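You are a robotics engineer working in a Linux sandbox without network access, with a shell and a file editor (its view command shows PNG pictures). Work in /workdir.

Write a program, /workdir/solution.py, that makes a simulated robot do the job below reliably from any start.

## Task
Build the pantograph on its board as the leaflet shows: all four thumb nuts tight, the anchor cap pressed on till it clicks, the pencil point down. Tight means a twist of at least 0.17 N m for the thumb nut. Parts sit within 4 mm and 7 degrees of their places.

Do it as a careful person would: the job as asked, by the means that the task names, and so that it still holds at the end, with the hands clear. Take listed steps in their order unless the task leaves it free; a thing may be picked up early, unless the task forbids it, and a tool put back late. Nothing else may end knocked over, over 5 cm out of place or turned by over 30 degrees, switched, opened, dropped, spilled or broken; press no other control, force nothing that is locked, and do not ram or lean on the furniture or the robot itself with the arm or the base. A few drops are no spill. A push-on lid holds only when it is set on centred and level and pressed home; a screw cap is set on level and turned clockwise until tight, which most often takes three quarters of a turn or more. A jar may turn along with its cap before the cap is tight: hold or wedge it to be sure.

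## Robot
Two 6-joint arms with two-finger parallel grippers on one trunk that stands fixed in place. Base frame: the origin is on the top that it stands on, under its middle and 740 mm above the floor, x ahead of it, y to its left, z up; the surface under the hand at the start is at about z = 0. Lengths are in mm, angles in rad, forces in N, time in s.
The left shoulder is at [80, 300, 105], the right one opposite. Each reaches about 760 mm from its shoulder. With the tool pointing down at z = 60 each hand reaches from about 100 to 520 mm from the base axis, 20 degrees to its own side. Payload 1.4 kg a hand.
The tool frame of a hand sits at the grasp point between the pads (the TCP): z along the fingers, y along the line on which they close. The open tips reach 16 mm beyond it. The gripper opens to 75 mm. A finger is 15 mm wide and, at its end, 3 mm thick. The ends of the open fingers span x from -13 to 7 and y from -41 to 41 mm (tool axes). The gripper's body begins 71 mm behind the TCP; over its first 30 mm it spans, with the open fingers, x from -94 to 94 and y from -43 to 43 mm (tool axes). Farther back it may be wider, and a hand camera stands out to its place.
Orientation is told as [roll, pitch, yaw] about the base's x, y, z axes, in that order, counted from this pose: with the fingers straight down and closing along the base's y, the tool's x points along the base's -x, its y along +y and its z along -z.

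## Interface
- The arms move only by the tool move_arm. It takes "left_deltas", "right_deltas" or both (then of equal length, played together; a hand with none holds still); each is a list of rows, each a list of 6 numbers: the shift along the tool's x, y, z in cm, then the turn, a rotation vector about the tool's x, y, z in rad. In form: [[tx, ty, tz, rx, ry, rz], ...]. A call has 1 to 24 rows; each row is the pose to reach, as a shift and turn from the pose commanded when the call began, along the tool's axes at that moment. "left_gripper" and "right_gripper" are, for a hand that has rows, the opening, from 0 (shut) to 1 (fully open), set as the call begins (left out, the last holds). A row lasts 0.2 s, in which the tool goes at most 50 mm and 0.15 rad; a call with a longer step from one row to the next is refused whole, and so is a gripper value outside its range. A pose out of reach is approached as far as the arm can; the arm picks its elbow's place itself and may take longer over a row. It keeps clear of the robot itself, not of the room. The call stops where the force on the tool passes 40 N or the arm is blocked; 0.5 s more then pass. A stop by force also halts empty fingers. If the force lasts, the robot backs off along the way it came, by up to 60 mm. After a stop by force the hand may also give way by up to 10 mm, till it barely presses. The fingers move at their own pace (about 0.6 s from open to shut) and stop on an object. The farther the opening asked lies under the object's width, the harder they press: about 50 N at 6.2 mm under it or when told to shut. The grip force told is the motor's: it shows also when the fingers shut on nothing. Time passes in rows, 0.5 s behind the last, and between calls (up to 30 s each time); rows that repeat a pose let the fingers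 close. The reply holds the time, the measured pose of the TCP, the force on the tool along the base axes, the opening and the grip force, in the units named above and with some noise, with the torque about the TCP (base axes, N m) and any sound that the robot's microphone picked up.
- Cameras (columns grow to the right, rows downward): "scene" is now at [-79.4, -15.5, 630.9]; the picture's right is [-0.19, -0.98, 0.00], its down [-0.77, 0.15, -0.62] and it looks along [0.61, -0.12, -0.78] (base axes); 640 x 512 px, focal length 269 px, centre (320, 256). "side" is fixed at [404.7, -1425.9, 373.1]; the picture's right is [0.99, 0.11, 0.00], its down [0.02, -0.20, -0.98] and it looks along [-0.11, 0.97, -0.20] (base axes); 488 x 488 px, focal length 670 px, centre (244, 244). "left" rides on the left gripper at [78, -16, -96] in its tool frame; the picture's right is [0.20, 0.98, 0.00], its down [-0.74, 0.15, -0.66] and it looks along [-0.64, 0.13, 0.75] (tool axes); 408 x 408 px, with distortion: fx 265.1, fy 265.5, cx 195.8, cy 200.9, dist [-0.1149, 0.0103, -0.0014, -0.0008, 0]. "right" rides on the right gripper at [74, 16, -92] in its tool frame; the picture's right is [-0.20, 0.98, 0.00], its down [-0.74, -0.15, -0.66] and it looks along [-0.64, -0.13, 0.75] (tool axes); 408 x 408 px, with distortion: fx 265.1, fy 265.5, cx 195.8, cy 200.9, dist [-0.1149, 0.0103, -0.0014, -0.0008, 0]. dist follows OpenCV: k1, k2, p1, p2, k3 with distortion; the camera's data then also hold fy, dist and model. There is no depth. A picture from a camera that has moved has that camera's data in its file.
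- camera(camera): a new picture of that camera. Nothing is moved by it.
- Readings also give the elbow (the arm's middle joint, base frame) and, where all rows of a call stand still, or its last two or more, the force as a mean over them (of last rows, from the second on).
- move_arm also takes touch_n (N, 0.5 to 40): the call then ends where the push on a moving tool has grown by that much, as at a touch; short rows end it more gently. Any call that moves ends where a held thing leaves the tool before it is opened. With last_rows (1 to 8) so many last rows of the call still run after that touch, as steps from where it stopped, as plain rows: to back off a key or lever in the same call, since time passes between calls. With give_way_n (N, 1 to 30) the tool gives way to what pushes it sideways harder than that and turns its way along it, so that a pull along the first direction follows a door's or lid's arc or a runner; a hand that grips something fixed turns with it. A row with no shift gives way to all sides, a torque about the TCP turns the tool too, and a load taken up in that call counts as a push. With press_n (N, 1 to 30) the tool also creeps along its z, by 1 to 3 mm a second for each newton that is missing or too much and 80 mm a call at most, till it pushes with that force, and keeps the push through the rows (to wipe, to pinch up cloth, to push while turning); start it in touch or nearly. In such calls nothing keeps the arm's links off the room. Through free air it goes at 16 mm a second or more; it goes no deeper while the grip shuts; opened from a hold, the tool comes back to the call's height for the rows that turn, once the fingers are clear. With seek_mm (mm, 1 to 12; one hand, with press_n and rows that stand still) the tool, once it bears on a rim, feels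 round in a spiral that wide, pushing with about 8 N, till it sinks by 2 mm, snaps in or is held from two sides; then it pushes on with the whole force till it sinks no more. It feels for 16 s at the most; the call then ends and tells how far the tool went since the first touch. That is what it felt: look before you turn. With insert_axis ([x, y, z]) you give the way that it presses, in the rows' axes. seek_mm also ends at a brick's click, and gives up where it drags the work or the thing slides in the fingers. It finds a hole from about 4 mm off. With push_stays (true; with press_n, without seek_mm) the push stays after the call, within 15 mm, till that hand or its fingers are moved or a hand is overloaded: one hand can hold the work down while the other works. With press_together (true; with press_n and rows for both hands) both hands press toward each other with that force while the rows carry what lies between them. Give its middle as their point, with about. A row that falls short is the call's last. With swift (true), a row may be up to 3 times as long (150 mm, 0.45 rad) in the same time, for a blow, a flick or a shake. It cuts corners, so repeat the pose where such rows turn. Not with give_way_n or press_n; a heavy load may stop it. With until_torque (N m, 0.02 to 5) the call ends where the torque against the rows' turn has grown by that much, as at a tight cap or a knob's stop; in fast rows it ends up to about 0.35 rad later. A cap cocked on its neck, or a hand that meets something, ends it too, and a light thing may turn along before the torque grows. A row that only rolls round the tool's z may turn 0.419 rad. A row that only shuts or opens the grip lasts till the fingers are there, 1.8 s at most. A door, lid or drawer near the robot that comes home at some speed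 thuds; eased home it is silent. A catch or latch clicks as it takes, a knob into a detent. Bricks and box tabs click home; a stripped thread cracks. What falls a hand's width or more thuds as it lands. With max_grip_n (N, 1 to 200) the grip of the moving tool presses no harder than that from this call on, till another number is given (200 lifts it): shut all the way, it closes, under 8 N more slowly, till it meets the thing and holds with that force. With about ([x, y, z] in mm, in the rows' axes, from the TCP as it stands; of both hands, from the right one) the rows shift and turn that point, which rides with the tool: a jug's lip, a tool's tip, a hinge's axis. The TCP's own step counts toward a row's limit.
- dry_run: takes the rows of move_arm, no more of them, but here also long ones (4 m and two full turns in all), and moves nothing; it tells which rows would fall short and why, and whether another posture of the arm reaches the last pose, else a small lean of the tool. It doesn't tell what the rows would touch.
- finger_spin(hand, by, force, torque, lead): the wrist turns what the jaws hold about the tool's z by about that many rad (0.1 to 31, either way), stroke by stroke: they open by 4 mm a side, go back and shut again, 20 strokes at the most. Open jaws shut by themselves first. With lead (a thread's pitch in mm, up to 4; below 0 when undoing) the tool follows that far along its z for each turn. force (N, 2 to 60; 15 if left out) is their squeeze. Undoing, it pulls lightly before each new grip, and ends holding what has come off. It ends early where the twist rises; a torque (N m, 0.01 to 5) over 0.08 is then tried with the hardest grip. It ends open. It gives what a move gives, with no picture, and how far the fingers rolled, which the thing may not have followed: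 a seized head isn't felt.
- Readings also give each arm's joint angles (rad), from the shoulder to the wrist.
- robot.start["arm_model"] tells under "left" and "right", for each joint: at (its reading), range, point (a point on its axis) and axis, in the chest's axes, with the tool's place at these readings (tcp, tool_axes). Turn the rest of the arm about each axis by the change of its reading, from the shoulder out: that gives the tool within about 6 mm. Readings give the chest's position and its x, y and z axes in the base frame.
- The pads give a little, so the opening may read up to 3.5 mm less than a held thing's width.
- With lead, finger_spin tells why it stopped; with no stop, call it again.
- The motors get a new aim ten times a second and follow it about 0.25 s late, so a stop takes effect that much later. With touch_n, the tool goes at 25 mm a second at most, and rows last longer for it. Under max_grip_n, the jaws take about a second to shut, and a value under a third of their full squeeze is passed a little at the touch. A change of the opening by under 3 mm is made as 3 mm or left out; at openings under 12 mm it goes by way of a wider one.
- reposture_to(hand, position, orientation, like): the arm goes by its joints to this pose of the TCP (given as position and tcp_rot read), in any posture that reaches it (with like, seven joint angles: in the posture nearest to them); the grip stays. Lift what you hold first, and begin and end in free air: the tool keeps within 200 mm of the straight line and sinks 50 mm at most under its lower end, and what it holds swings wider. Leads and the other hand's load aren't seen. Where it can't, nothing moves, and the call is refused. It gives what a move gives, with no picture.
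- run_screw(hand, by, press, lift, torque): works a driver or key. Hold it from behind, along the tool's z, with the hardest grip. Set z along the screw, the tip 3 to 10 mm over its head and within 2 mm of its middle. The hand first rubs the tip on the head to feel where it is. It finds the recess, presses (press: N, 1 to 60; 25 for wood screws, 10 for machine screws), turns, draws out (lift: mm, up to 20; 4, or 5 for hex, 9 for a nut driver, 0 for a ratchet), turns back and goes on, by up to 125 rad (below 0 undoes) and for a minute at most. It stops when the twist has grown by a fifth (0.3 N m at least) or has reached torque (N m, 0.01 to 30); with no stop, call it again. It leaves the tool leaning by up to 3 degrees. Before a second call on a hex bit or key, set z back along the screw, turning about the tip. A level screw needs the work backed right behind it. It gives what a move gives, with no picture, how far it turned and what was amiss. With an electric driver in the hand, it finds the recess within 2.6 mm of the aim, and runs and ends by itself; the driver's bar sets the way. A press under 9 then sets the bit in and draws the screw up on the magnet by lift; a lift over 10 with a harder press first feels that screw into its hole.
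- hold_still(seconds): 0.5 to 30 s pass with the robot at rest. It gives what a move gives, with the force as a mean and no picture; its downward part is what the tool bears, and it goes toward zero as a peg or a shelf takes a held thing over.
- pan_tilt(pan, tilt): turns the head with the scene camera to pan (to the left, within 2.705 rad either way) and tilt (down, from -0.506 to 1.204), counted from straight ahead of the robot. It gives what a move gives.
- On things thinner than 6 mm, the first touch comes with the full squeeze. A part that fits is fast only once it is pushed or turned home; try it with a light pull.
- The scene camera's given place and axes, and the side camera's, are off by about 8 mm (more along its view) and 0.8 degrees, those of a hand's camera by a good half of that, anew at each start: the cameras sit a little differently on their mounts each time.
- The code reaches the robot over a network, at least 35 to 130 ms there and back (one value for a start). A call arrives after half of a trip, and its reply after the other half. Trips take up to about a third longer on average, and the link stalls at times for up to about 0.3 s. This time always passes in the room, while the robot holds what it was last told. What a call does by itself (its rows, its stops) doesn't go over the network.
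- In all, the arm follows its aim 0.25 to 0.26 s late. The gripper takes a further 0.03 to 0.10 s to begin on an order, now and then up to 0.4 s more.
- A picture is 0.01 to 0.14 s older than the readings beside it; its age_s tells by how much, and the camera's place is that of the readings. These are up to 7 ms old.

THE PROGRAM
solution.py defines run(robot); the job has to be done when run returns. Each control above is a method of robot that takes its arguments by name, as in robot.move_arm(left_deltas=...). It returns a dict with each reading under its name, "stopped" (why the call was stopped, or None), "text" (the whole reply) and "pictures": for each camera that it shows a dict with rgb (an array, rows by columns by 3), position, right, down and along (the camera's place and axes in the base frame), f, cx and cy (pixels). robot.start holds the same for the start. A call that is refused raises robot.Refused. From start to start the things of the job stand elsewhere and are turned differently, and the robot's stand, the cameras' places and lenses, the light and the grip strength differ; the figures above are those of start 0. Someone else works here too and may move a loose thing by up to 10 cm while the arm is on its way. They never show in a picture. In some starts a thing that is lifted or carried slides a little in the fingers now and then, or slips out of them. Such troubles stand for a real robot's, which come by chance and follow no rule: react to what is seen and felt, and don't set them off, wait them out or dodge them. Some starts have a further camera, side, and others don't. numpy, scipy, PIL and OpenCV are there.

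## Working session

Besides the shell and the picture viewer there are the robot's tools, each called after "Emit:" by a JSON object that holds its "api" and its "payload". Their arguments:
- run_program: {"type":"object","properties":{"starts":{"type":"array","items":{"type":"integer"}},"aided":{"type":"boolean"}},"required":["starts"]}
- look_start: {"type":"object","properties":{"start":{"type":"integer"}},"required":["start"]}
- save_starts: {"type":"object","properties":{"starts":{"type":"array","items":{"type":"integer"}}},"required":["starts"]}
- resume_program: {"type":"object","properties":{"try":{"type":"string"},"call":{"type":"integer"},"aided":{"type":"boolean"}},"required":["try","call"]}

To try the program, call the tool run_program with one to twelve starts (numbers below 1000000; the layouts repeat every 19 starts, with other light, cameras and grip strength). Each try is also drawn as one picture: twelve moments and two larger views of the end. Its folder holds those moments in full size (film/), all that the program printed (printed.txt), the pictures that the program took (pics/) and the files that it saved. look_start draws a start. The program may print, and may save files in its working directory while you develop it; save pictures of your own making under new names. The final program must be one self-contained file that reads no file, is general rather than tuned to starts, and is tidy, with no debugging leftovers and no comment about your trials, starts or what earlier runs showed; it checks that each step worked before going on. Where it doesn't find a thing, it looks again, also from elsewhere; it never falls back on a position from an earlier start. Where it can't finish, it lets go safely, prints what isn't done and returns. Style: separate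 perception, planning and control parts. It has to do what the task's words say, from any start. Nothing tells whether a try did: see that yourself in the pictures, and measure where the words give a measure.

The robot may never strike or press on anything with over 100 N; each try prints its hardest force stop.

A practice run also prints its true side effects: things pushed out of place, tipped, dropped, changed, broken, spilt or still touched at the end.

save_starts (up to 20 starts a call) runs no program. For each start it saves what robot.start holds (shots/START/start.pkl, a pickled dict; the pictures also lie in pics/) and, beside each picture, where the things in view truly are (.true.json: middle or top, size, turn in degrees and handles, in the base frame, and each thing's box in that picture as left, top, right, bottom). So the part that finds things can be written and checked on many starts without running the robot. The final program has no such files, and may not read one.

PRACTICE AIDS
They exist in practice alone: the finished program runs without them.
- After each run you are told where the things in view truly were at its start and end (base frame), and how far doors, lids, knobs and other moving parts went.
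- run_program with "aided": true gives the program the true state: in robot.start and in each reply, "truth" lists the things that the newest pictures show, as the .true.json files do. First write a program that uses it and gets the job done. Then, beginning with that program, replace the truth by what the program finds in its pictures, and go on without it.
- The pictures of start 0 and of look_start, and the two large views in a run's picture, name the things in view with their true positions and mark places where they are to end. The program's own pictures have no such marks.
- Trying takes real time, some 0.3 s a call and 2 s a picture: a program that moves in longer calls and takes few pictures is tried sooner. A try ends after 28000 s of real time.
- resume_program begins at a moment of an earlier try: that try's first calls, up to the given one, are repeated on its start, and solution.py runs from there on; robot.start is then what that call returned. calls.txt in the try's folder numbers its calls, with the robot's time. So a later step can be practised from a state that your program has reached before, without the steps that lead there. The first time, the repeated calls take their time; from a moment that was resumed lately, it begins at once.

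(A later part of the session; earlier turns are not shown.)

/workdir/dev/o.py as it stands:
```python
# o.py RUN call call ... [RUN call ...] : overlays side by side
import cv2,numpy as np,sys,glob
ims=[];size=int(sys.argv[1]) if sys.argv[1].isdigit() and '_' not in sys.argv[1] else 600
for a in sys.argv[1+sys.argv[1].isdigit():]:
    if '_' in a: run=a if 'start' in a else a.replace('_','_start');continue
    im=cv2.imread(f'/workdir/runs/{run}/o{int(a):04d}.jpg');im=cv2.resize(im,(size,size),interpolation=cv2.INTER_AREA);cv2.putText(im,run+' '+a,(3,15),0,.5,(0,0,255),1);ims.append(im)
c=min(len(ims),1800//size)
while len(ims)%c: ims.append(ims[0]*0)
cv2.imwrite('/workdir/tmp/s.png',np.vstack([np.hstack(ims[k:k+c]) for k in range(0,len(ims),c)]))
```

```bash
cd /workdir; cat src/g_planning.py
```

```text
# ======================================================================================================
# Planning: keeping clear
# ======================================================================================================

OPEN_WIDTH, TIP = 75.0, 16.0
PLAY_TO_GRIP, PUSHING_WIDTH = 14.0, 12.0
WORK_MARGIN = 0.04
STEEPEST = 58 * DEG
HOUSING_SKIN = skin_of(housing_solids(), 12)
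HOUSING_EDGES = np.vstack([solid.edges[:, 0] for solid in housing_solids()])
FINGER_SKIN = np.vstack([skin_of([solid], step) for solid, step in zip(finger_solids(1), (4, 6, 10))])
FINGER_SKIN[FINGER_SKIN[:, 2] > 0, 2] *= TIP / FINGER[0, 0, 2]


def gripper_points(*widths):
    return np.vstack([(FINGER_SKIN + Y * width / 2) * [1, side, 1] for width in widths for side in (1, -1)] + [HOUSING_SKIN])


def clear_of_robot(tools, slack=0.0):
    """For each pose, whether the gripper's housing and the wrist keep away from the mast and the arms' feet."""
    housing, wrist = (np.einsum('nij,kj->nki', tools[:, :3, :3], points) + tools[:, None, :3, 3]
                      for points in (HOUSING_EDGES, [LINKS[5]]))
    posts = [((-10, 0), 72, 128)] + [(arm_base(hand), 90, 153) for hand in HANDS]
    return np.all([np.minimum(apart(housing, post).min(1) - near, apart(wrist, post)[:, 0] - far) > -slack
                   for post, near, far in posts], 0)


def strain(hand, tools, headroom=0.0):
    """How awkward it is for the arm to work at poses and up to headroom over them; infinite where it cannot."""
    low, high = (hand.model.joints_roughly(shift(0, 0, up) @ tools) for up in (0, headroom))
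    margin, tilt = np.minimum(joint_margin(low), joint_margin(high)), np.arccos(np.clip(-tools[:, 2, 2], -1, 1))
    cost = (0.1 / np.clip(margin, WORK_MARGIN, 0.3) + 0.15 * low[:, 5] ** 2 + 4 * np.maximum(low[:, 1] - 0.8, 0)
            + 2.5 * tilt + 15 * np.maximum(tilt - 32 * DEG, 0))
    return np.where((margin > WORK_MARGIN) & (tilt < STEEPEST) & clear_of_robot(tools), cost, np.inf)


def route(hand, goal, width, lowest):
    """Joint readings for a way to the goal: straight up, across at the lowest clear height, straight down. Near the
    mast or the arm's foot the way across may have to bulge outward."""
    terrain, start = Terrain(hand.world), hand.tool
    points = gripper_points(hand.width, width)
    if hand.held:
        points = np.vstack([points, carry(hand.held.pose, hand.held.kind.skin)])
    best = -np.inf, None
    for radius, height in itertools.product((0, 230), np.arange(max(min(start[2, 3], goal[2, 3]), lowest), 230, 12)):
        ends = [shift(0, 0, max(height - pose[2, 3], 0)) @ pose for pose in (start, goal)]
        try:
            up, down = hand.line(ends[0]), hand.line(ends[1], goal)[::-1] + hand.line(goal, goal)
            across = [hand.nearest(outward(hand, pose, radius)) for pose in ends] + down[:1]
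        except Setback:
            continue
        tools = np.array([hand.model.tool(joints) for a, b in zip(up[-1:] + across, across)
                          for joints in np.linspace(a, b, int(np.abs(b - a).max() / 0.025) + 2)])
        gap = min(terrain.gap(tools, points, 18).min(), 18 if clear_of_robot(tools, 8).all() else 5)
        if gap >= min(18, 8 + 0.15 * np.linalg.norm(place_of(goal) - place_of(start)) + 20 * np.abs(up[-1] - down[0]).max()):
            return up, across, down
        best = max(best, (gap, (up, across, down)), key=lambda pair: pair[0])
    if best[0] < 4:
        raise Setback(f'no clear way for the {hand.name} hand')
    return best[1]


def outward(hand, pose, radius):
    """The pose, moved out to this distance from the mast and from the arm's foot if it is nearer."""
    for post in (-60 * X, arm_base(hand.name)):
        ray = (place_of(pose) - post) * [1, 1, 0]
        pose = shift(*unit(ray) * max(radius - np.linalg.norm(ray), 0)) @ pose
    return pose


def leaning_out(hand, place, lean):
    """The turn that points a tool at a place away from the arm's foot, which lets it reach farther."""
    return turn(unit(np.cross(place - arm_base(hand.name), Z)) * lean)


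def viewpoints(bench, place, distance, hands):
    """A hand, and two poses of its tool from which its camera sees a place from different sides. They are not the same
    each time."""
    terrain, yaws, best = Terrain(bench.world), np.arange(24) * 15 * DEG, (np.inf, None, None)
    for hand in hands:
        ways = [(lean * DEG, farther) for lean in (0, 10, 20, 32, 44, -14, -28) for farther in (0, 25, 50)]
        tools = np.array([shift(*place) @ leaning_out(hand, place, lean) @ turn(Z * yaw) @ DOWN
                          @ shift(25, 0, -distance - farther) for yaw in yaws for lean, farther in ways])
        clear = terrain.gap(shift(0, 0, -8) @ tools, gripper_points(OPEN_WIDTH), 18) >= 18
        costs = np.where(clear, strain(hand, tools), np.inf).reshape(len(yaws), -1) + [farther / 40 for _, farther in ways]
        tools, costs = tools.reshape(len(yaws), -1, 4, 4)[range(len(yaws)), costs.argmin(1)], costs.min(1)
        costs += 0.6 * RANDOM.random(len(yaws))
        pairs = costs + costs[:, None] + 6 * np.maximum(90 * DEG - np.abs(wrap(yaws - yaws[:, None])), 0) + hand.parked
        if pairs.min() < best[0]:
            pair = tools[list(np.unravel_index(pairs.argmin(), pairs.shape))]
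            best = pairs.min(), hand, sorted(pair, key=lambda tool: abs(hand.model.joints_roughly(tool)[5] - hand.joints[5]))
    if best[1] is None:
        raise Setback('a place cannot be looked at')
    return best[1:]


# ======================================================================================================
# Planning: which hand takes a part, with which grip, and where it sets the part down in between
# ======================================================================================================

RELAY = 5.0
PRESSING_REACH = 350.0
PUSH_LENGTHS = np.arange(0, 161, 10)
STOPS = [(x, y) for x in (115, 145) for y in (-90, -30, 30, 90)]


@functools.lru_cache(None)
def grips_of(kind):
    """The tool's poses in the part's axes with which it can be held, and what speaks against each."""
    grips = []
    if kind.is_bar:
        for (rank, x), depth, half, lean in itertools.product(enumerate(kind.zone), (6.0, 2.5), (0, np.pi)[:3 - kind.turns],
                                                              np.arange(-30, 31, 10) * DEG):
            back = shift(0, 0, (depth - 7 * abs(np.sin(lean))) / np.cos(lean) - TIP)
            grips.append((shift(x, 0, BAR_THICKNESS / 2) @ turn(Z * half) @ turn(Y * lean) @ DOWN @ back,
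                          0.3 * rank + 0.4 * (6 - depth)))
    else:
        low, high = kind.zone
        lying = carry(kind.lying(turn(Y * 90 * DEG)), kind.middle)[2]
        for lean in np.arange(-174, 181, 6) * DEG if high else np.arange(-90, 91, 6) * DEG:
            sin, cos = abs(np.sin(lean)), np.cos(lean)
            height = low + 6.5 * sin if cos > -0.01 else high - 6.5 * sin
            beyond = min(5 * sin, lying - 1.6 - 6.5 * abs(cos)) if sin > 0.7 else 4 * sin
            azimuths = (0, 15, 30, 45) if kind.turns and sin < 0.51 else (0, 30) if kind.turns else (0,)
            for azimuth, aside in itertools.product(azimuths, (0, 4.5, -4) if high and sin > 0.4 else (0,)):
                grips.append((turn(Z * azimuth * DEG) @ shift(-np.sign(lean) * beyond, 0, height) @ turn(Y * lean) @ DOWN
                              @ shift(aside, 0, -TIP), 0.7 * abs(aside)))
    return [np.array(column) for column in zip(*grips)]


def stances(hands, terrain, kind, grips, poses, headroom):
    """What it costs each hand to hold the part with each grip in each pose."""
    tools, points = poses[None] @ grips[:, None], gripper_points(kind.width + PLAY_TO_GRIP)
    costs = np.full((len(hands), *tools.shape[:2]), np.inf)
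    fair = (-tools[..., 2, 2] > np.cos(STEEPEST)) & (np.abs(tools[..., 2, 1]) < (0.3 if kind.is_bar or kind.turns else 0.14))
    costs[:, fair] = [strain(hand, tools[fair], headroom) for hand in hands]
    fair = np.isfinite(costs).any(0)
    if fair.any():
        touching, raised = terrain.gap(tools[fair], points, 1.5), terrain.gap(shift(0, 0, 7) @ tools[fair], points, 9)
        costs[:, fair] += np.where(touching > -0.5, 5 * np.maximum(1.2 - touching, 0) + 0.35 * (9 - raised), np.inf)
    return costs


def stops_for(terrain, kind):
    """Free places between the arms for the part. For each, the poses that it may be let go in, their cost, and the
    poses in which it then lies."""
    if kind.is_bar:
        ways = [turn(Z * yaw * DEG) for yaw in range(0, 360 // kind.turns, 15)]
    else:
        ways = [turn(Z * yaw * DEG) @ turn(Y * 90 * DEG) for yaw in range(0, 360, 45)] + [np.eye(4)] * (0 in kind.rests)
    slants = (0,) if kind.is_bar or 0 not in kind.rests else (0, 9, -9, 18, -18)
    for way in ways:
        poses = np.array([kind.lying(way @ equal @ turn(Y * slant * DEG)) for slant in slants for equal in kind.equals])
        costs = np.repeat([0.4 * (slant / 9) ** 2 for slant in slants], len(kind.equals))
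        free = [shift(*stop) for stop in STOPS if terrain.gap(shift(*stop, 19) @ poses[:1], kind.skin, 18)[0] >= 18]
        for place in free if kind.is_bar else [free[k] for k in RANDOM.permutation(len(free))[:3]]:
            yield place @ poses, costs, place @ poses[:len(kind.equals)]


def sweeps(costs):
    """For a round part's stances, through how many of its equal poses the hand can go on clockwise from each."""
    able = np.isfinite(costs)
    return np.cumprod([np.roll(able, step, -1) for step in range(able.shape[-1])], 0).sum(0) - 1


class Transfer:
    """A hand takes a part, seen in the pose source, with a grip and sets it down in the pose target."""

    def __init__(self, hand, grip, source, target, final):
        self.hand, self.grip, self.source, self.target, self.final = hand, grip, source, target, final


def plan_transfer(bench, part, seat, noise):
    """The first of the transfers that bring the part to its seat most easily, or None if it cannot be taken as it
    lies; noise gives other ones a chance."""
    kind, hands, terrain = part.kind, bench.hands, Terrain(bench.world, [part])
    grips, against = grips_of(kind)
    sources, seats = bench.pose(part) @ kind.equals, seat.pose(bench) @ kind.equals
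    taking = stances(hands, terrain, kind, grips, sources, lift_for(part) - 8) + against[:, None]
    taking += noise * RANDOM.random(taking.shape[:2])[..., None] + noise * RANDOM.random(taking.shape)
    if not np.isfinite(taking).any():
        return None
    seating = stances(hands, terrain, kind, grips, seats, seat.entry + 7)
    seating += 8 * np.maximum(np.arccos(np.clip(-grips[:, 2, 2], -1, 1)) - 15 * DEG, 0)[:, None]
    if part.name == 'thumb nut':
        seating += np.where(sweeps(seating) >= 4, 14 / np.maximum(sweeps(seating), 1), np.inf)
    if part.name == 'anchor cap':
        levers = np.array([apart(place_of(seats[0]), arm_base(hand.name)) for hand in hands])
        seating += 0.1 * np.maximum(levers - PRESSING_REACH, 0)[:, None, None]
    endings = [(seating, seats)]
    if (taking.min(-1) + seating.min(-1)).min() > RELAY + 3:
        stops = [(stances(hands, terrain, kind, grips, poses, 12) + costs + RELAY, poses,
                  stances(hands, terrain, kind, grips, lying, 12).min(-1) + against)
                 for poses, costs, lying in stops_for(terrain, kind)]
        for _ in range(3):
            onward = np.min([costs.min(-1) for costs, _ in endings], 0)
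            endings[1:] = [(costs + (again + onward).min(), poses) for costs, poses, again in stops]
    costs, poses = min(endings, key=lambda ending: (taking.min(-1) + ending[0].min(-1)).min())
    total = taking.min(-1) + costs.min(-1)
    if not np.isfinite(total.min()):
        return None
    hand, grip = np.unravel_index(total.argmin(), total.shape)
    say('PLAN', part.name, 'cost %.1f take %.1f' % (total.min(), taking[hand, grip].min()), 'direct %.1f' % (taking.min(-1) + seating.min(-1)).min(), hands[hand].name, 'final' if poses is seats else 'relay', 'grip', place_of(grips[grip]), 'lean %.0f' % (np.arctan2(-grips[grip][0, 2], -grips[grip][2, 2]) / DEG), 'q', *[hands[hand].model.joints_roughly(p @ grips[grip]) for p in (sources[taking[hand, grip].argmin()], poses[costs[hand, grip].argmin()])])  # DEV
    return Transfer(hands[hand], grips[grip], sources[taking[hand, grip].argmin()], poses[costs[hand, grip].argmin()],
                    poses is seats)


def hardship(bench, part):
    """Of equal parts, those that are lost or lie close to an arm's foot are left for last."""
    return -min(*(apart(bench.middle(part), arm_base(hand)) for hand in HANDS), 170) if part.known else 0


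def lift_for(part):
    return TUBE_TOP + 5 if part.name == 'pencil' else 20.0


def plan_stop(bench, hand, anyhow):
    """Where to set down what the hand holds, or None. With anyhow, it need not stay as it is set down."""
    kind, terrain = hand.held.kind, Terrain(bench.world)
    ways = [(poses, costs) for poses, costs, _ in stops_for(terrain, kind)]
    if anyhow:
        attitude = shift(*-place_of(bench.pose(hand.held))) @ bench.pose(hand.held)
        ways += [(np.array([shift(*stop) @ kind.lying(turn(Z * yaw * DEG) @ attitude) for yaw in range(0, 360, 30)]), 50)
                 for stop in STOPS]
    stops = [(stances([hand], terrain, kind, inverse(hand.held.pose)[None], poses, 12)[0, 0] + costs, poses)
             for poses, costs in ways]
    costs, poses = min(stops, key=lambda stop: stop[0].min(), default=(np.array([np.inf]), None))
    return poses[costs.argmin()] if np.isfinite(costs.min()) else None


def push_ways(bench, terrain, part):
    """For each heading, the shifts of a part along it, and how bad a place each of them leaves it in."""
    middle, skin = bench.middle(part), carry(bench.pose(part), part.kind.skin)
    around = np.vstack([ring(18, 0), ring(30, 0)])
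    for yaw in yaw_of(bench.board_near(middle).pose) + np.arange(24) * 15 * DEG:
        ways = np.outer(PUSH_LENGTHS, turn(Z * yaw)[:3, 0])
        ends = middle + ways
        sunk = np.mean(terrain.under(skin + ways[:, None]) > skin[:, 2] + 2.5, 1)
        free = (sunk < sunk[0] + 0.04) & (ends[:, 0] > 100) & (abs(ends[:, 1]) < max(abs(middle[1]) + 20, 400))
        reach = np.min([apart(ends, arm_base(hand)) for hand in HANDS], 0)
        crowded = np.mean(terrain.under(ends[:, None] + around) > skin[:, 2].min() + 4, 1)
        costs = PUSH_LENGTHS / 60 + 8 * crowded + 0.2 * np.maximum(np.abs(reach - 297) - 83, 0)
        yield yaw, ways, np.where(np.cumprod(free) & (PUSH_LENGTHS >= 30), costs, np.inf)


def plan_push(bench, part, noise):
    """For a part that cannot be taken where it lies: a hand, its opening, its tool's pose behind the part, and the way
    along which it shoves the part to a freer place. The part lies against the edges of the half-open fingers, or else
    against the flat of the shut ones; they pass just over the table, or else topple it by its top."""
    terrain, middle = Terrain(bench.world, [part]), bench.middle(part)
    skin, plans = carry(bench.pose(part), part.kind.skin) - middle * [1, 1, 0], []
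    pushers = [(np.pi, PUSHING_WIDTH, 0), (np.pi / 2, 0, 1.5), (-np.pi / 2, 0, 1.5)]
    low, top = max(skin[:, 2].min(), 0), skin[:, 2].max()
    heights = ([(low - 2, 0), (low + 3.5, 3)] if part.kind.is_bar else
               [(low + 6, 0), (top - 4, np.where(PUSH_LENGTHS > 40, np.inf, 5))])
    for (yaw, ways, outcome), hand in itertools.product(push_ways(bench, terrain, part), bench.hands):
        heading = turn(Z * yaw)
        for (spin, width, against), lean, (height, risk) in itertools.product(pushers, np.arange(-36, 25, 12) * DEG, heights):
            attitude = leaning_out(hand, middle, lean) @ turn(Z * (yaw + spin)) @ DOWN @ shift(0, 0, -TIP)
            overhang = max(-attitude[:3, 2] @ heading[:3, 0], 0) / -attitude[2, 2]
            behind = (skin @ heading[:3, 0] - overhang * np.maximum(skin[:, 2] - height, 0)).min() - 11
            for aside in (0, 3, -3, 6, -6):
                start = shift(*middle[:2], height) @ shift(*carry(heading, (behind, aside, 0))) @ attitude
                plans.append((hand, width, start, ways, outcome + against + risk + 0.3 * abs(aside) + noise * RANDOM.random()))
    best = (np.inf,)
    for hand, width, start, ways, costs in sorted(plans, key=lambda plan: plan[-1].min()):
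        if costs.min() >= best[0]:
            break
        tools = start + np.pad(ways[..., None], ((0, 0), (0, 1), (3, 0)))
        effort = np.maximum.accumulate(strain(hand, tools, 10))
        if (effort + costs).min() < best[0]:
            gaps = np.minimum.accumulate(terrain.gap(tools, gripper_points(width), 4.5))
            costs = np.where(gaps > 1, costs + effort + 0.5 * (4.5 - gaps), np.inf)
            best = min(best, (costs.min(), hand, width, start, ways[costs.argmin()]), key=lambda plan: plan[0])
    if not np.isfinite(best[0]):
        raise Setback(f'the {part.name} can be neither taken nor moved')
    say('PUSH', part.name, 'cost %.1f' % best[0], best[1].name, 'width', best[2], 'from', middle, 'tip', carry(best[3], Z * TIP) - middle * [1, 1, 0], 'z', best[3][:3, 2], 'by', best[4])  # DEV
    return best[1:]


def sweep_of(bench, hand):
    """How far the hand can turn the round part that it holds, clockwise from where it is."""
    part = hand.held
    poses = np.array([about(bench.middle(part), equal) @ bench.pose(part) for equal in part.kind.equals])
    costs = stances([hand], Terrain(bench.world), part.kind, inverse(part.pose)[None], shift(0, 0, 2) @ poses, 0)
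    costs[..., 0] = 0
    return max(sweeps(costs)[0, 0, 0], 1) * 2 * np.pi / len(poses)


def plan_stroke(bench, nut, pose):
    """The hand that can turn the nut best, its tool's pose at the start of a stroke, and the stroke's angle."""
    kind = nut.kind
    grips = np.array([shift(0, 0, 2.5) @ grip for grip, against in zip(*grips_of(kind))
                      if -grip[2, 2] > np.cos(32 * DEG) and not against])
    costs = stances(bench.hands, Terrain(bench.world, [nut]), kind, grips, pose @ kind.equals, 5)
    lengths = np.minimum(sweeps(costs), 13)
    parked = np.array([hand.parked for hand in bench.hands])[:, None, None]
    costs = np.where(lengths >= 2, 30 / np.maximum(lengths, 1) + costs.min(-1, keepdims=True) + 0.1 * costs + 0.5 * parked, np.inf)
    if not np.isfinite(costs.min()):
        raise Setback('no hand can turn a nut')
    hand, grip, start = np.unravel_index(costs.argmin(), costs.shape)
    return bench.hands[hand], pose @ kind.equals[start] @ grips[grip], lengths[hand, grip, start] * 2 * np.pi / len(kind.equals)
```

```bash
cd /workdir/dev; ./lg 041_90 2110 2750 'line up|offset|drift|found|  *look|twist|CHECK|gripped|in hand|guesses|grip check|before grip' 200 | head -48; python3 o.py 408 041_83 789 791 835 867 899 934 938 951 && echo ok
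```

```text
2110.3 c1103 proof [-0.11, 0.09, 0.27] lag -44 turned 2.5
2111.6 c1104 proof [0.02, 0.0, 0.28] lag -38 turned 3.7
2112.8 c1105 proof [0.04, 0.05, 0.3] lag -40 turned 4.5
2114.1 c1106 proof [0.0, 0.07, 0.36] lag -41 turned 5.3
2115.1 c1108 nut [ 0.08 0.48 -0.45 8.12 -12.79 0. ] true-est [0.4 0.2] low 45.0/44.3 tilt 0/1
2117.5 c1109 DONE thumb nut on the right pivot 0
2135.5 c1115 ADOPTED thumb nut true-est [ 1.4 -0.9] low -5.0/-0.0 tilt 90/90
2135.5 c1115 PUSH thumb nut cost 15.3 right width 12.0 from [ 191.39 -201.64 12.07] tip [ 7.31 -22.72 20.17] z [ 0. 0. -1.] by [-12.25 38.08 0. ]
2172.1 c1131 ADOPTED thumb nut true-est [ 1.3 -0.3] low -5.0/-0.1 tilt 90/90
2172.1 c1131 PUSH thumb nut cost 14.9 right width 12.0 from [ 191.64 -201.2 12.03] tip [ 7.28 -22.65 20.14] z [ 0. 0. -1.] by [-12.24 38.08 0. ]
2218.4 c1151 ADOPTED thumb nut true-est [1.2 0.5] low -5.0/-0.1 tilt 90/90
2218.4 c1151 PUSH thumb nut cost 15.3 right width 12.0 from [ 191.78 -201.01 12.03] tip [ 7.28 -22.64 20.14] z [ 0. 0. -1.] by [-12.24 38.08 0. ]
2273.9 c1175 ADOPTED thumb nut true-est [ 0.9 -0.4] low -5.0/-0.1 tilt 90/90
2273.9 c1175 PUSH thumb nut cost 13.3 right width 12.0 from [ 190.13 -188.08 12.04] tip [ 7.27 -22.64 20.14] z [ 0. 0. -1.] by [-12.24 38.08 0. ]
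2307.0 c1190 MOVED pivot board [ 3.41 -0.38 -0.16 -0.37 0.56 2.97]
2317.6 c1194 MOVED pivot board [-4.28 -0.1 -0.01 -0.04 0.22 -3.74]
2317.6 c1194 ADOPTED thumb nut true-est [-0. -1.6] low -5.0/-5.1 tilt 90/87
2317.6 c1194 PUSH thumb nut cost 17.4 left width 0 from [ 191.4 -182.42 7.18] tip [-11.23 -23.5 6. ] z [ 0.11 -0.39 -0.91] by [ 6.35 29.32 0. ]
2361.0 c1210 SHORT ["left hand out of reach, approached as far as the arm can: row 2 (row 2: the arm would meet the robot's body; short by 14.0 mm and 0.035 rad)"] [-1.45 0.56 0.04 -1.08 0.04 -1.88]
2362.8 c1212 SHORT ["left hand out of reach, approached as far as the arm can: row 2 (row 2: the arm would meet the robot's body; short by 16.0 mm and 0.052 rad)"] [-1.45 0.56 0.04 -1.08 0.04 -1.88]
2364.7 c1214 SHORT ["left hand out of reach, approached as far as the arm can: row 2 (row 2: the arm would meet the robot's body; short by 15.0 mm and 0.035 rad)"] [-1.45 0.56 0.04 -1.08 0.04 -1.87]
2404.4 c1230 MOVED pivot board [ 3.03 -0.26 -0.07 -0.14 0.46 2.02]
2413.9 c1232 MOVED pivot board [-4.01 -0.26 -0.1 -0.58 -0.32 -3.57]
2413.9 c1232 ADOPTED thumb nut true-est [0.4 0.5] low -5.0/-0.1 tilt 90/90
2413.9 c1232 PUSH thumb nut cost 9.8 left width 0 from [ 190.79 -182.03 12.01] tip [ -8.7 -25.86 6. ] z [ 0.11 -0.39 -0.91] by [ 6.39 29.31 0. ]
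2455.6 c1246 SHORT ["left hand out of reach, approached as far as the arm can: row 2 (row 2: the arm would meet the robot's body; short by 14.0 mm and 0.035 rad)"] [-1.45 0.56 0.03 -1.09 0.03 -1.89]
2485.7 c1260 ADOPTED thumb nut true-est [ 0.5 -2.3] low -5.0/-0.0 tilt 90/90
2485.7 c1260 PUSH thumb nut cost 11.5 left width 0 from [ 188.53 -179.03 12.07] tip [ -1.68 -27.02 6. ] z [ 0.11 -0.39 -0.91] by [-1.47 29.96 0. ]
2524.8 c1279 ADOPTED thumb nut true-est [-1. -2.9] low -5.0/-0.1 tilt 90/90
2524.8 c1279 PUSH thumb nut cost 5.4 left width 12.0 from [ 188.94 -157.34 12.04] tip [-15.66 -0.75 6. ] z [ 0.06 -0.2 -0.98] by [29.97 1.44 0. ]
2577.6 c1302 MOVED pivot board [ 0.08 3.92 -1.1 -5.45 -3.67 -51.84]
2583.6 c1304 ADOPTED thumb nut true-est [1.9 0.7] low -5.0/-0.0 tilt 90/90
2583.6 c1304 PUSH thumb nut cost 9.5 right width 12.0 from [ 206.85 -152.64 12.1 ] tip [20.88 2.88 6. ] z [ 0. 0. -1.] by [-30. 0.17 0. ]
2606.3 c1315 SETBACK the thumb nut could not be brought to its place
2614.0 c1320 MOVED pivot board [ 1.83 -0.6 -0.08 -0.04 0.28 3.49]
2626.0 c1324 ADOPTED thumb nut true-est [ 2.4 -0.5] low -5.0/-0.0 tilt 90/90
2626.0 c1324 PUSH thumb nut cost 3.0 right width 12.0 from [ 180.88 -151.32 12.07] tip [ 8.6 -21.23 6. ] z [ 0. 0. -1.] by [-24.68 43.48 0. ]
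2668.8 c1342 ADOPTED thumb nut true-est [ 2.4 -0.1] low -5.0/-0.1 tilt 90/90
2668.8 c1342 PLAN thumb nut cost 23.4 take 2.2 direct inf right relay grip [10.76 0. 12.68] lean 78 q [ 1.08 -0.18 0.8 -0.64 -0.19 -1.62] [ 1.37 0.49 0.02 -0.75 0.07 0.2 ]
2707.9 c1360 set down true-est [0.5 0.5] low -5.0/-0.3 tilt 90/90
2726.5 c1369 ADOPTED thumb nut true-est [ 0. -0.6] low -5.0/-0.0 tilt 90/90
2726.5 c1369 PLAN thumb nut cost 16.3 take 2.9 direct inf left relay grip [-9.53 0. 16.63] lean -60 q [-1.33 0.55 0.18 -0.26 0.07 -0.15] [-1.39 0.1 0.71 -1.59 0.04 0.1 ]
ok
```

View /workdir/tmp/s.png

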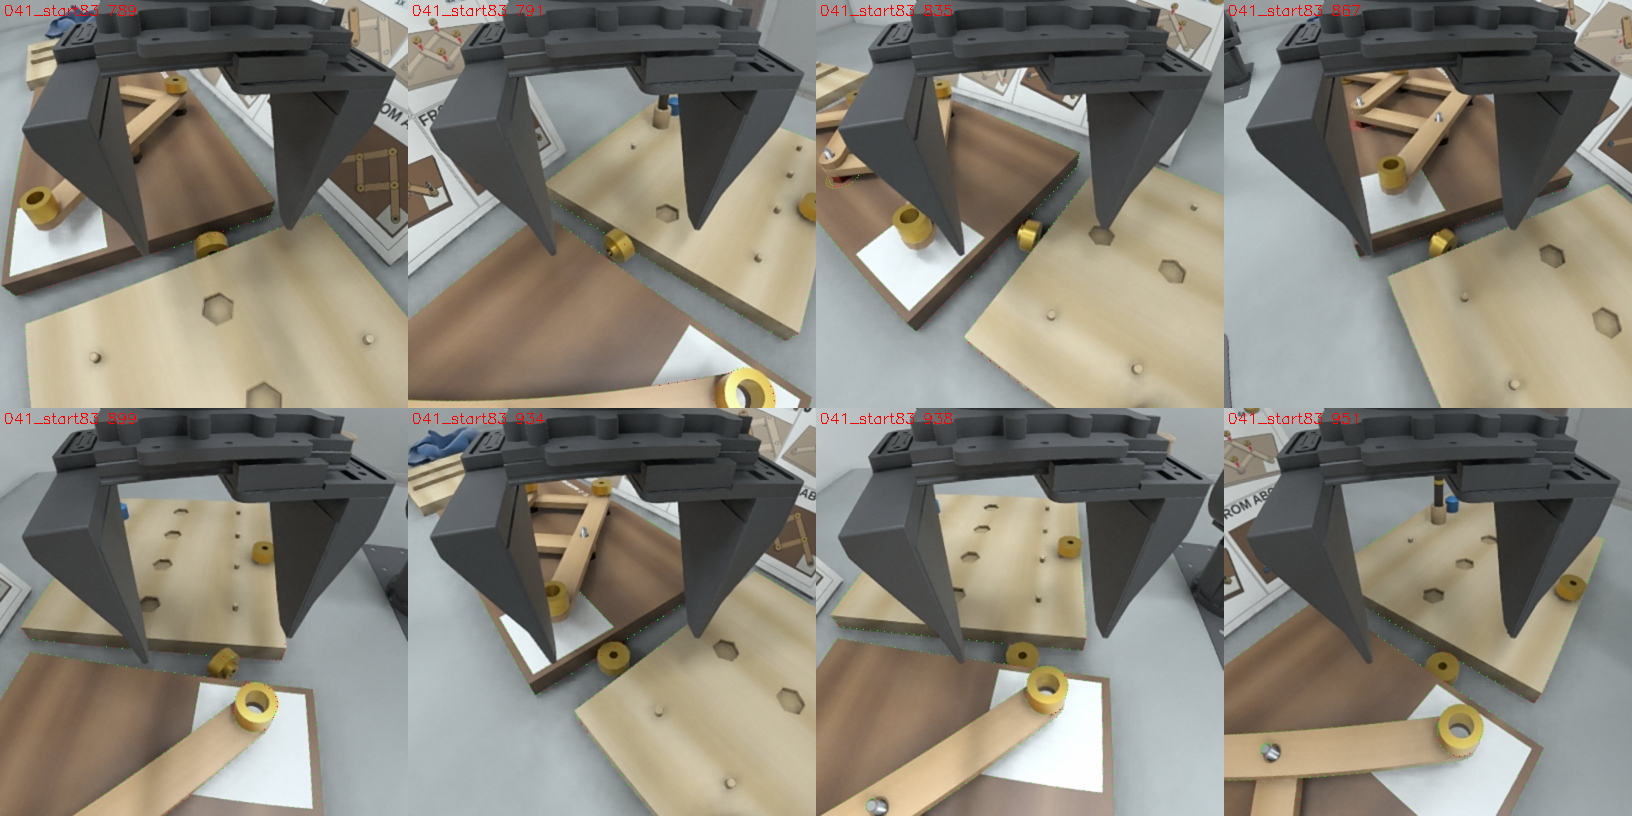

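```bash
cd /workdir/dev; ./lg 041_90 2118 2220 'line up|offset|drift|found|twist|CHECK|gripped|in hand|guesses' 130 | head -30; grep -n "thumb nut" ../runs/041_start83/log.txt | head -8 | cut -c1-150; python3 o.py 408 041_90 $(ls ../runs/041_start90 | grep -o '^o11[1-3][0-9]' | cut -c2- | head -8) && echo ok
```

```text
2120.9 c1111 look 1111 r: pivot_board 35 q0.92 d0.4/1; board 47 q0.87 d0.4/0
2135.5 c1115 look 1115 r: board 43 q0.92 d0.7/3
2135.5 c1115 ADOPTED thumb nut true-est [ 1.4 -0.9] low -5.0/-0.0 tilt 90/90
2135.5 c1115 PUSH thumb nut cost 15.3 right width 12.0 from [ 191.39 -201.64 12.07] tip [ 7.31 -22.72 20.17] z [ 0. 0. -1.] by [-1
2141.8 c1117 look 1117 r: thumb_nut 40 q0.72 d0.5/11; pivot_board 34 q0.81 d0.4/1
2144.4 c1119 look 1119 r: pivot_board 16 q0.82 d0.5/1
2147.0 c1121 look 1121 r: pivot_board 12 q0.83 d0.2/1
2149.8 c1123 look 1123 r: board 27 q0.93 d0.8/1; !pivot_board 10 q0.69 d0.2/1
2159.8 c1127 look 1127 r: pivot_board 24 q0.77 d1.0/3; board 48 q0.84 d1.8/3
2172.1 c1131 look 1131 r: pivot_board 29 q0.93 d0.8/2; board 58 q0.97 d0.3/1
2172.1 c1131 ADOPTED thumb nut true-est [ 1.3 -0.3] low -5.0/-0.1 tilt 90/90
2172.1 c1131 PUSH thumb nut cost 14.9 right width 12.0 from [ 191.64 -201.2 12.03] tip [ 7.28 -22.65 20.14] z [ 0. 0. -1.] by [-12
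2186.3 c1135 look 1135 r: thumb_nut 37 q0.91 d0.4/2; pivot_board 35 q0.82 d0.1/0
2188.7 c1137 look 1137 r: pivot_board 16 q0.88 d0.4/1
2191.3 c1139 look 1139 r: pivot_board 12 q0.76 d0.3/1
2195.3 c1142 look 1142 r: board 28 q0.97 d0.5/1; !pivot_board 10 q0.60 d0.2/1
2206.2 c1147 look 1147 r: pivot_board 25 q0.76 d0.9/2; board 48 q0.89 d1.5/3
2218.4 c1151 look 1151 r: pivot_board 29 q0.90 d0.5/2; board 60 q0.98 d0.4/1
2218.4 c1151 ADOPTED thumb nut true-est [1.2 0.5] low -5.0/-0.1 tilt 90/90
2218.4 c1151 PUSH thumb nut cost 15.3 right width 12.0 from [ 191.78 -201.01 12.03] tip [ 7.28 -22.64 20.14] z [ 0. 0. -1.] by [-1
10:  16.1 c8 found thumb nut 0.93 (array([ 385.49, -450.56,   18.  ]), np.float64(0.0))
11:  16.1 c8 found thumb nut 0.88 (array([ 226.17, -323.6 ,   18.  ]), np.float64(0.0))
12:  16.1 c8 found thumb nut 0.88 (array([ 288.4 , -263.86,   18.  ]), np.float64(0.0))
13:  16.1 c8 found thumb nut 0.84 (array([ 353.13, -311.16,   18.  ]), np.float64(0.0))
22:  50.0 c17 found thumb nut 0.00 False
30:  63.5 c22 found thumb nut 0.00 False
72: 124.2 c64 found thumb nut 0.88 (array([ 218.65, -328.03,   18.  ]), np.float64(0.0))
391: 535.0 c355 ADOPTED thumb nut true-est [-0.1 -0.1] low 18.0/18.0 tilt 0/0
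ok
```

View /workdir/tmp/s.png

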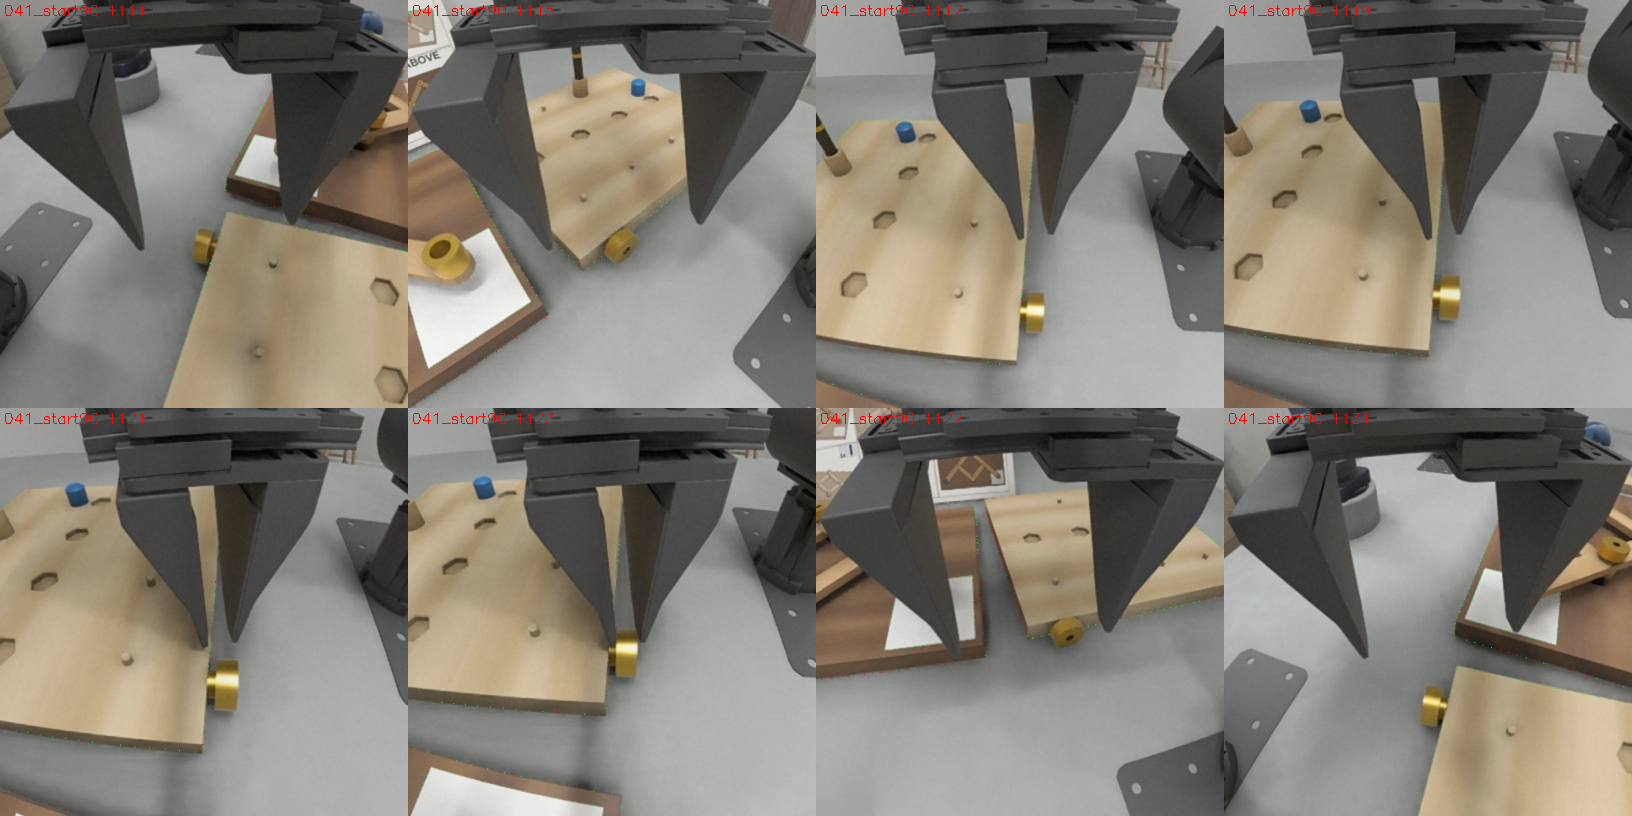

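```bash
cd /workdir/dev; ./lg 041_81 1130 1260 'line up|drift|found|twist|CHECK|guesses' 190 | head -64
```

```text
1130.6 c627 look 627 r: pivot_board 37 q0.97 d0.7/2; board 19 q0.94 d0.7/0
1137.2 c629 look 629 r: pivot_board 37 q0.97 d0.3/1; board 61 q0.88 d0.5/2
1137.2 c629 ADOPTED thumb nut true-est [-0. -0.3] low 18.0/18.1 tilt 0/0
1137.2 c629 PLAN thumb nut cost 7.3 take 2.0 direct 7.3 left final grip [-6. 0. 20.11] lean -30 q [-0.78 0.82 -0.52 -0.79 -0.03 -0.04] [-0.48 0.5 -0.13 -0.51 0.47 1.17]
1159.2 c635 look 635 l: thumb_nut 50 q0.80 d0.4/1; board 19 q0.75 d1.6/4; pivot_board 44 q0.78 d1.0/2
1161.5 c637 look 637 l: thumb_nut 52 q0.66 d0.4/3; thumb_nut 52 q0.66 d0.4/3; thumb_nut 52 q0.68 d0.7/4; board 17 q0.89 d0.6/2; pivot_board 39 q0.85 d0.9/3; !thumb_nut 52 q0.55 d0.9/3; !thum
1165.0 c640 look 640 l: board 15 q0.75 d0.8/2; pivot_board 31 q0.88 d0.4/1; !thumb_nut 44 q0.43 d0.2/1; !thumb_nut 44 q0.43 d0.2/1; !thumb_nut 44 q0.38 d0.4/1
1166.5 c642 look 642 l: board 16 q0.88 d0.2/1; pivot_board 30 q0.87 d0.2/1; !thumb_nut 43 q0.41 d0.3/2
1166.5 c642 before grip true-est [-0.1 -0.5] low 18.0/17.8 tilt 0/0
1168.9 c644 gripped 23.1 60.3
1168.9 c644 in hand [ 0.97 0.24 0.68 -0.16 0.9 -0.33]
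1170.9 c646 look 646 l: board 15 q0.88 d1.2/4; pivot_board 34 q0.92 d1.2/3; thumb_nut 32 q0.58 d0.4/21; thumb_nut 32 q0.58 d0.4/20; thumb_nut 32 q0.58 d1.0/77
1170.9 c646 grip check [ -0.3 0.06 0.11 0.28 -19.04 -0.13] true-est [ 0.4 -0.1] low 36.0/35.3 tilt 0/1
1177.7 c649 MOVED thumb nut [-4.09 -0.35 2.14 -8.08 10.12 0.01]
1177.7 c649 look 649 l: board 41 q0.98 d0.4/2; plain_long_bar 48 q0.88 d0.6/1; socket_bar 31 q0.97 d0.1/1; short_bar 12 q0.77 d0.2/3; thumb_nut 45 q0.76 d0.1/3; thumb_nut 29 q0.60 d0.7/6; th
1177.7 c649 grip check [-4.83 -0.41 2.61 -7.92 4.68 6.95] true-est [2.4 4.2] low 69.0/71.4 tilt 2/1
1180.2 c651 look 651 l: board 33 q0.85 d0.2/1; plain_long_bar 45 q0.87 d0.3/0; socket_bar 32 q0.74 d0.1/2; thumb_nut 48 q0.60 d0.5/3
1180.2 c651 offset [-1.89 0.72 10.84 6.63 6.48 0. ] true-est [2.7 3.8] low 53.0/55.6 tilt 2/1
1183.1 c654 look 654 l: board 35 q0.77 d0.2/1; plain_long_bar 45 q0.93 d0.3/0; socket_bar 30 q0.63 d0.3/1; !thumb_nut 48 q0.47 d0.2/1
1183.1 c654 offset [-0.46 -0.09 11.33 -3.35 -2.83 0. ] true-est [3.2 4.4] low 54.0/56.1 tilt 1/0
1184.6 c656 look 656 l: board 35 q0.80 d0.2/1; plain_long_bar 45 q0.91 d0.2/0; socket_bar 31 q0.75 d0.3/2; thumb_nut 49 q0.62 d0.1/0
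1184.6 c656 offset [-0.2 -0.68 11.3 -5.56 -2.48 0. ] true-est [2.6 4.6] low 54.0/56.1 tilt 1/0
1186.2 c658 look 658 l: board 35 q0.81 d0.1/0; plain_long_bar 45 q0.89 d0.1/0; socket_bar 31 q0.72 d0.3/2; thumb_nut 48 q0.57 d0.3/2
1186.2 c658 offset [-0.21 -0.59 11.31 -5.53 -2.46 -0. ] true-est [2.7 4.6] low 54.0/56.1 tilt 1/0
1188.1 c659 sunk 1.5
1188.1 c660 look 660 l: board 35 q0.77 d0.6/2; plain_long_bar 45 q0.89 d0.2/0; socket_bar 30 q0.73 d0.2/2; !thumb_nut 49 q0.48 d0.1/3
1188.1 c660 offset [ 0.04 -0.48 9.97 -1.25 -1.52 -0. ] true-est [2.6 4.3] low 53.0/54.8 tilt 1/0
1189.8 c661 sunk 3.5
1189.8 c662 look 662 l: board 36 q0.78 d0.3/1; plain_long_bar 45 q0.91 d0.1/0; socket_bar 31 q0.71 d0.3/1; thumb_nut 49 q0.56 d0.2/1
1189.8 c662 offset [ 0.49 -0.82 9.97 -1.99 -3.74 -0. ] true-est [3. 4.3] low 53.0/54.8 tilt 1/0
1189.8 c662 NOT IN thumb nut
1192.1 c664 look 664 l: board 48 q0.98 d0.7/1; plain_long_bar 44 q0.85 d0.5/1; socket_bar 26 q0.92 d0.3/1; thumb_nut 46 q0.74 d0.5/1; thumb_nut 31 q0.81 d0.2/2
1192.1 c664 grip check [ 0.01 -0.13 -0.04 -1.57 1.29 1.25] true-est [2.9 4.8] low 70.0/72.6 tilt 1/0
1194.2 c666 look 666 l: board 28 q0.97 d0.3/1; plain_long_bar 46 q0.91 d0.2/1; socket_bar 30 q0.84 d0.3/1; thumb_nut 48 q0.63 d0.2/1
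1194.2 c666 offset [-1.05 -0.07 15.08 3.02 4.67 -0. ] true-est [2.6 4.8] low 57.0/59.9 tilt 2/0
1198.3 c670 look 670 l: board 26 q0.96 d0.5/1; plain_long_bar 46 q0.89 d0.1/0; socket_bar 30 q0.96 d0.4/1; thumb_nut 49 q0.68 d0.1/0
1198.3 c670 offset [ 0.14 -1.74 15.24 -21.77 -2.46 -0. ] true-est [2.7 5. ] low 58.0/59.9 tilt 1/1
1199.8 c672 look 672 l: board 24 q0.96 d0.1/1; plain_long_bar 47 q0.94 d0.1/0; socket_bar 30 q0.96 d0.3/0; !short_bar 9 q0.70 d0.2/3; thumb_nut 49 q0.56 d0.1/1
1199.8 c672 offset [ 0.02 -0.05 14.94 -15.57 -1.73 -0. ] true-est [2. 4.] low 58.0/59.7 tilt 1/1
1201.3 c674 look 674 l: board 25 q0.96 d0.1/0; plain_long_bar 46 q0.94 d0.3/1; socket_bar 30 q0.96 d0.2/1; !thumb_nut 49 q0.54 d0.1/0
1201.3 c674 offset [ 0.03 -0.91 15.15 -18.52 -0.77 -0. ] true-est [2.4 4.5] low 58.0/59.9 tilt 1/1
1203.4 c675 sunk 1.5
1203.4 c676 look 676 l: board 30 q0.74 d0.4/1; plain_long_bar 47 q0.86 d0.1/0; socket_bar 31 q0.84 d0.4/1; !thumb_nut 50 q0.53 d0.1/0
1203.4 c676 offset [ 0.24 -0.47 9.9 -4.65 0.9 0. ] true-est [2.4 4.1] low 53.0/54.7 tilt 1/0
1205.2 c677 sunk 3.5
1205.2 c678 look 678 l: board 31 q0.75 d0.3/1; plain_long_bar 47 q0.86 d0.2/0; socket_bar 31 q0.84 d0.4/1; !thumb_nut 50 q0.51 d0.2/0
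1205.2 c678 offset [ 0.85 -0.89 9.73 -2.73 -1.34 0. ] true-est [1.7 4. ] low 53.0/54.6 tilt 1/0
1205.2 c678 NOT IN thumb nut
1207.5 c680 look 680 l: board 49 q0.98 d0.3/1; plain_long_bar 47 q0.90 d0.8/1; socket_bar 26 q0.89 d0.4/1; !short_bar 9 q0.80 d0.2/2; thumb_nut 45 q0.75 d0.2/1; thumb_nut 31 q0.75 d0.3/5
1207.5 c680 grip check [-0.2 -0.08 0.1 0.06 4.41 -0.22] true-est [2.3 4.2] low 72.0/74.5 tilt 1/0
1209.7 c682 look 682 l: board 26 q0.81 d0.1/0; plain_long_bar 47 q0.92 d0.1/0; socket_bar 32 q0.88 d0.4/1; !short_bar 9 q0.70 d0.2/2; !thumb_nut 49 q0.51 d0.1/0
1209.7 c682 offset [ 0.27 1.93 13.1 6.98 6.6 -0. ] true-est [2.1 4.3] low 55.0/57.9 tilt 2/1
1212.6 c685 look 685 l: board 27 q0.75 d0.2/1; plain_long_bar 46 q0.87 d0.1/0; socket_bar 30 q0.89 d0.3/1; !thumb_nut 49 q0.55 d0.2/1
1212.6 c685 offset [ -0.25 -0.78 12.85 -13.3 9.92 -0. ] true-est [2.5 4.4] low 55.0/57.6 tilt 1/1
1214.5 c686 sunk 1.5
1214.5 c687 look 687 l: board 29 q0.73 d0.4/1; plain_long_bar 46 q0.89 d0.2/1; socket_bar 29 q0.88 d0.2/1; !thumb_nut 50 q0.48 d0.2/2
1214.5 c687 offset [ 0.07 -0.47 9.77 -7.02 10.76 0. ] true-est [2.5 4. ] low 52.0/54.5 tilt 2/1
1216.2 c688 sunk 3.5
1216.2 c689 look 689 l: board 29 q0.73 d0.3/1; plain_long_bar 46 q0.89 d0.3/1; socket_bar 29 q0.88 d0.2/1; !thumb_nut 50 q0.53 d0.2/1
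1216.2 c689 offset [ 0.43 -0.5 9.69 -5.54 10.63 0. ] true-est [2.2 3.7] low 52.0/54.5 tilt 2/1
1216.2 c689 NOT IN thumb nut
1218.5 c691 look 691 l: board 33 q0.97 d0.2/3; plain_long_bar 49 q0.92 d0.8/0; socket_bar 28 q0.97 d0.4/1; short_bar 13 q0.79 d0.3/2; thumb_nut 45 q0.62 d0.2/1; thumb_nut 30 q0.74 d0.1/7
1218.5 c691 grip check [-0.05 -0.01 -0.03 1.68 5.6 -1.34] true-est [2.1 4.5] low 70.0/72.6 tilt 2/1
1220.5 c693 look 693 l: board 27 q0.75 d0.1/1; plain_long_bar 47 q0.88 d0.3/0; socket_bar 30 q0.86 d0.4/1; !thumb_nut 50 q0.51 d0.3/2
```

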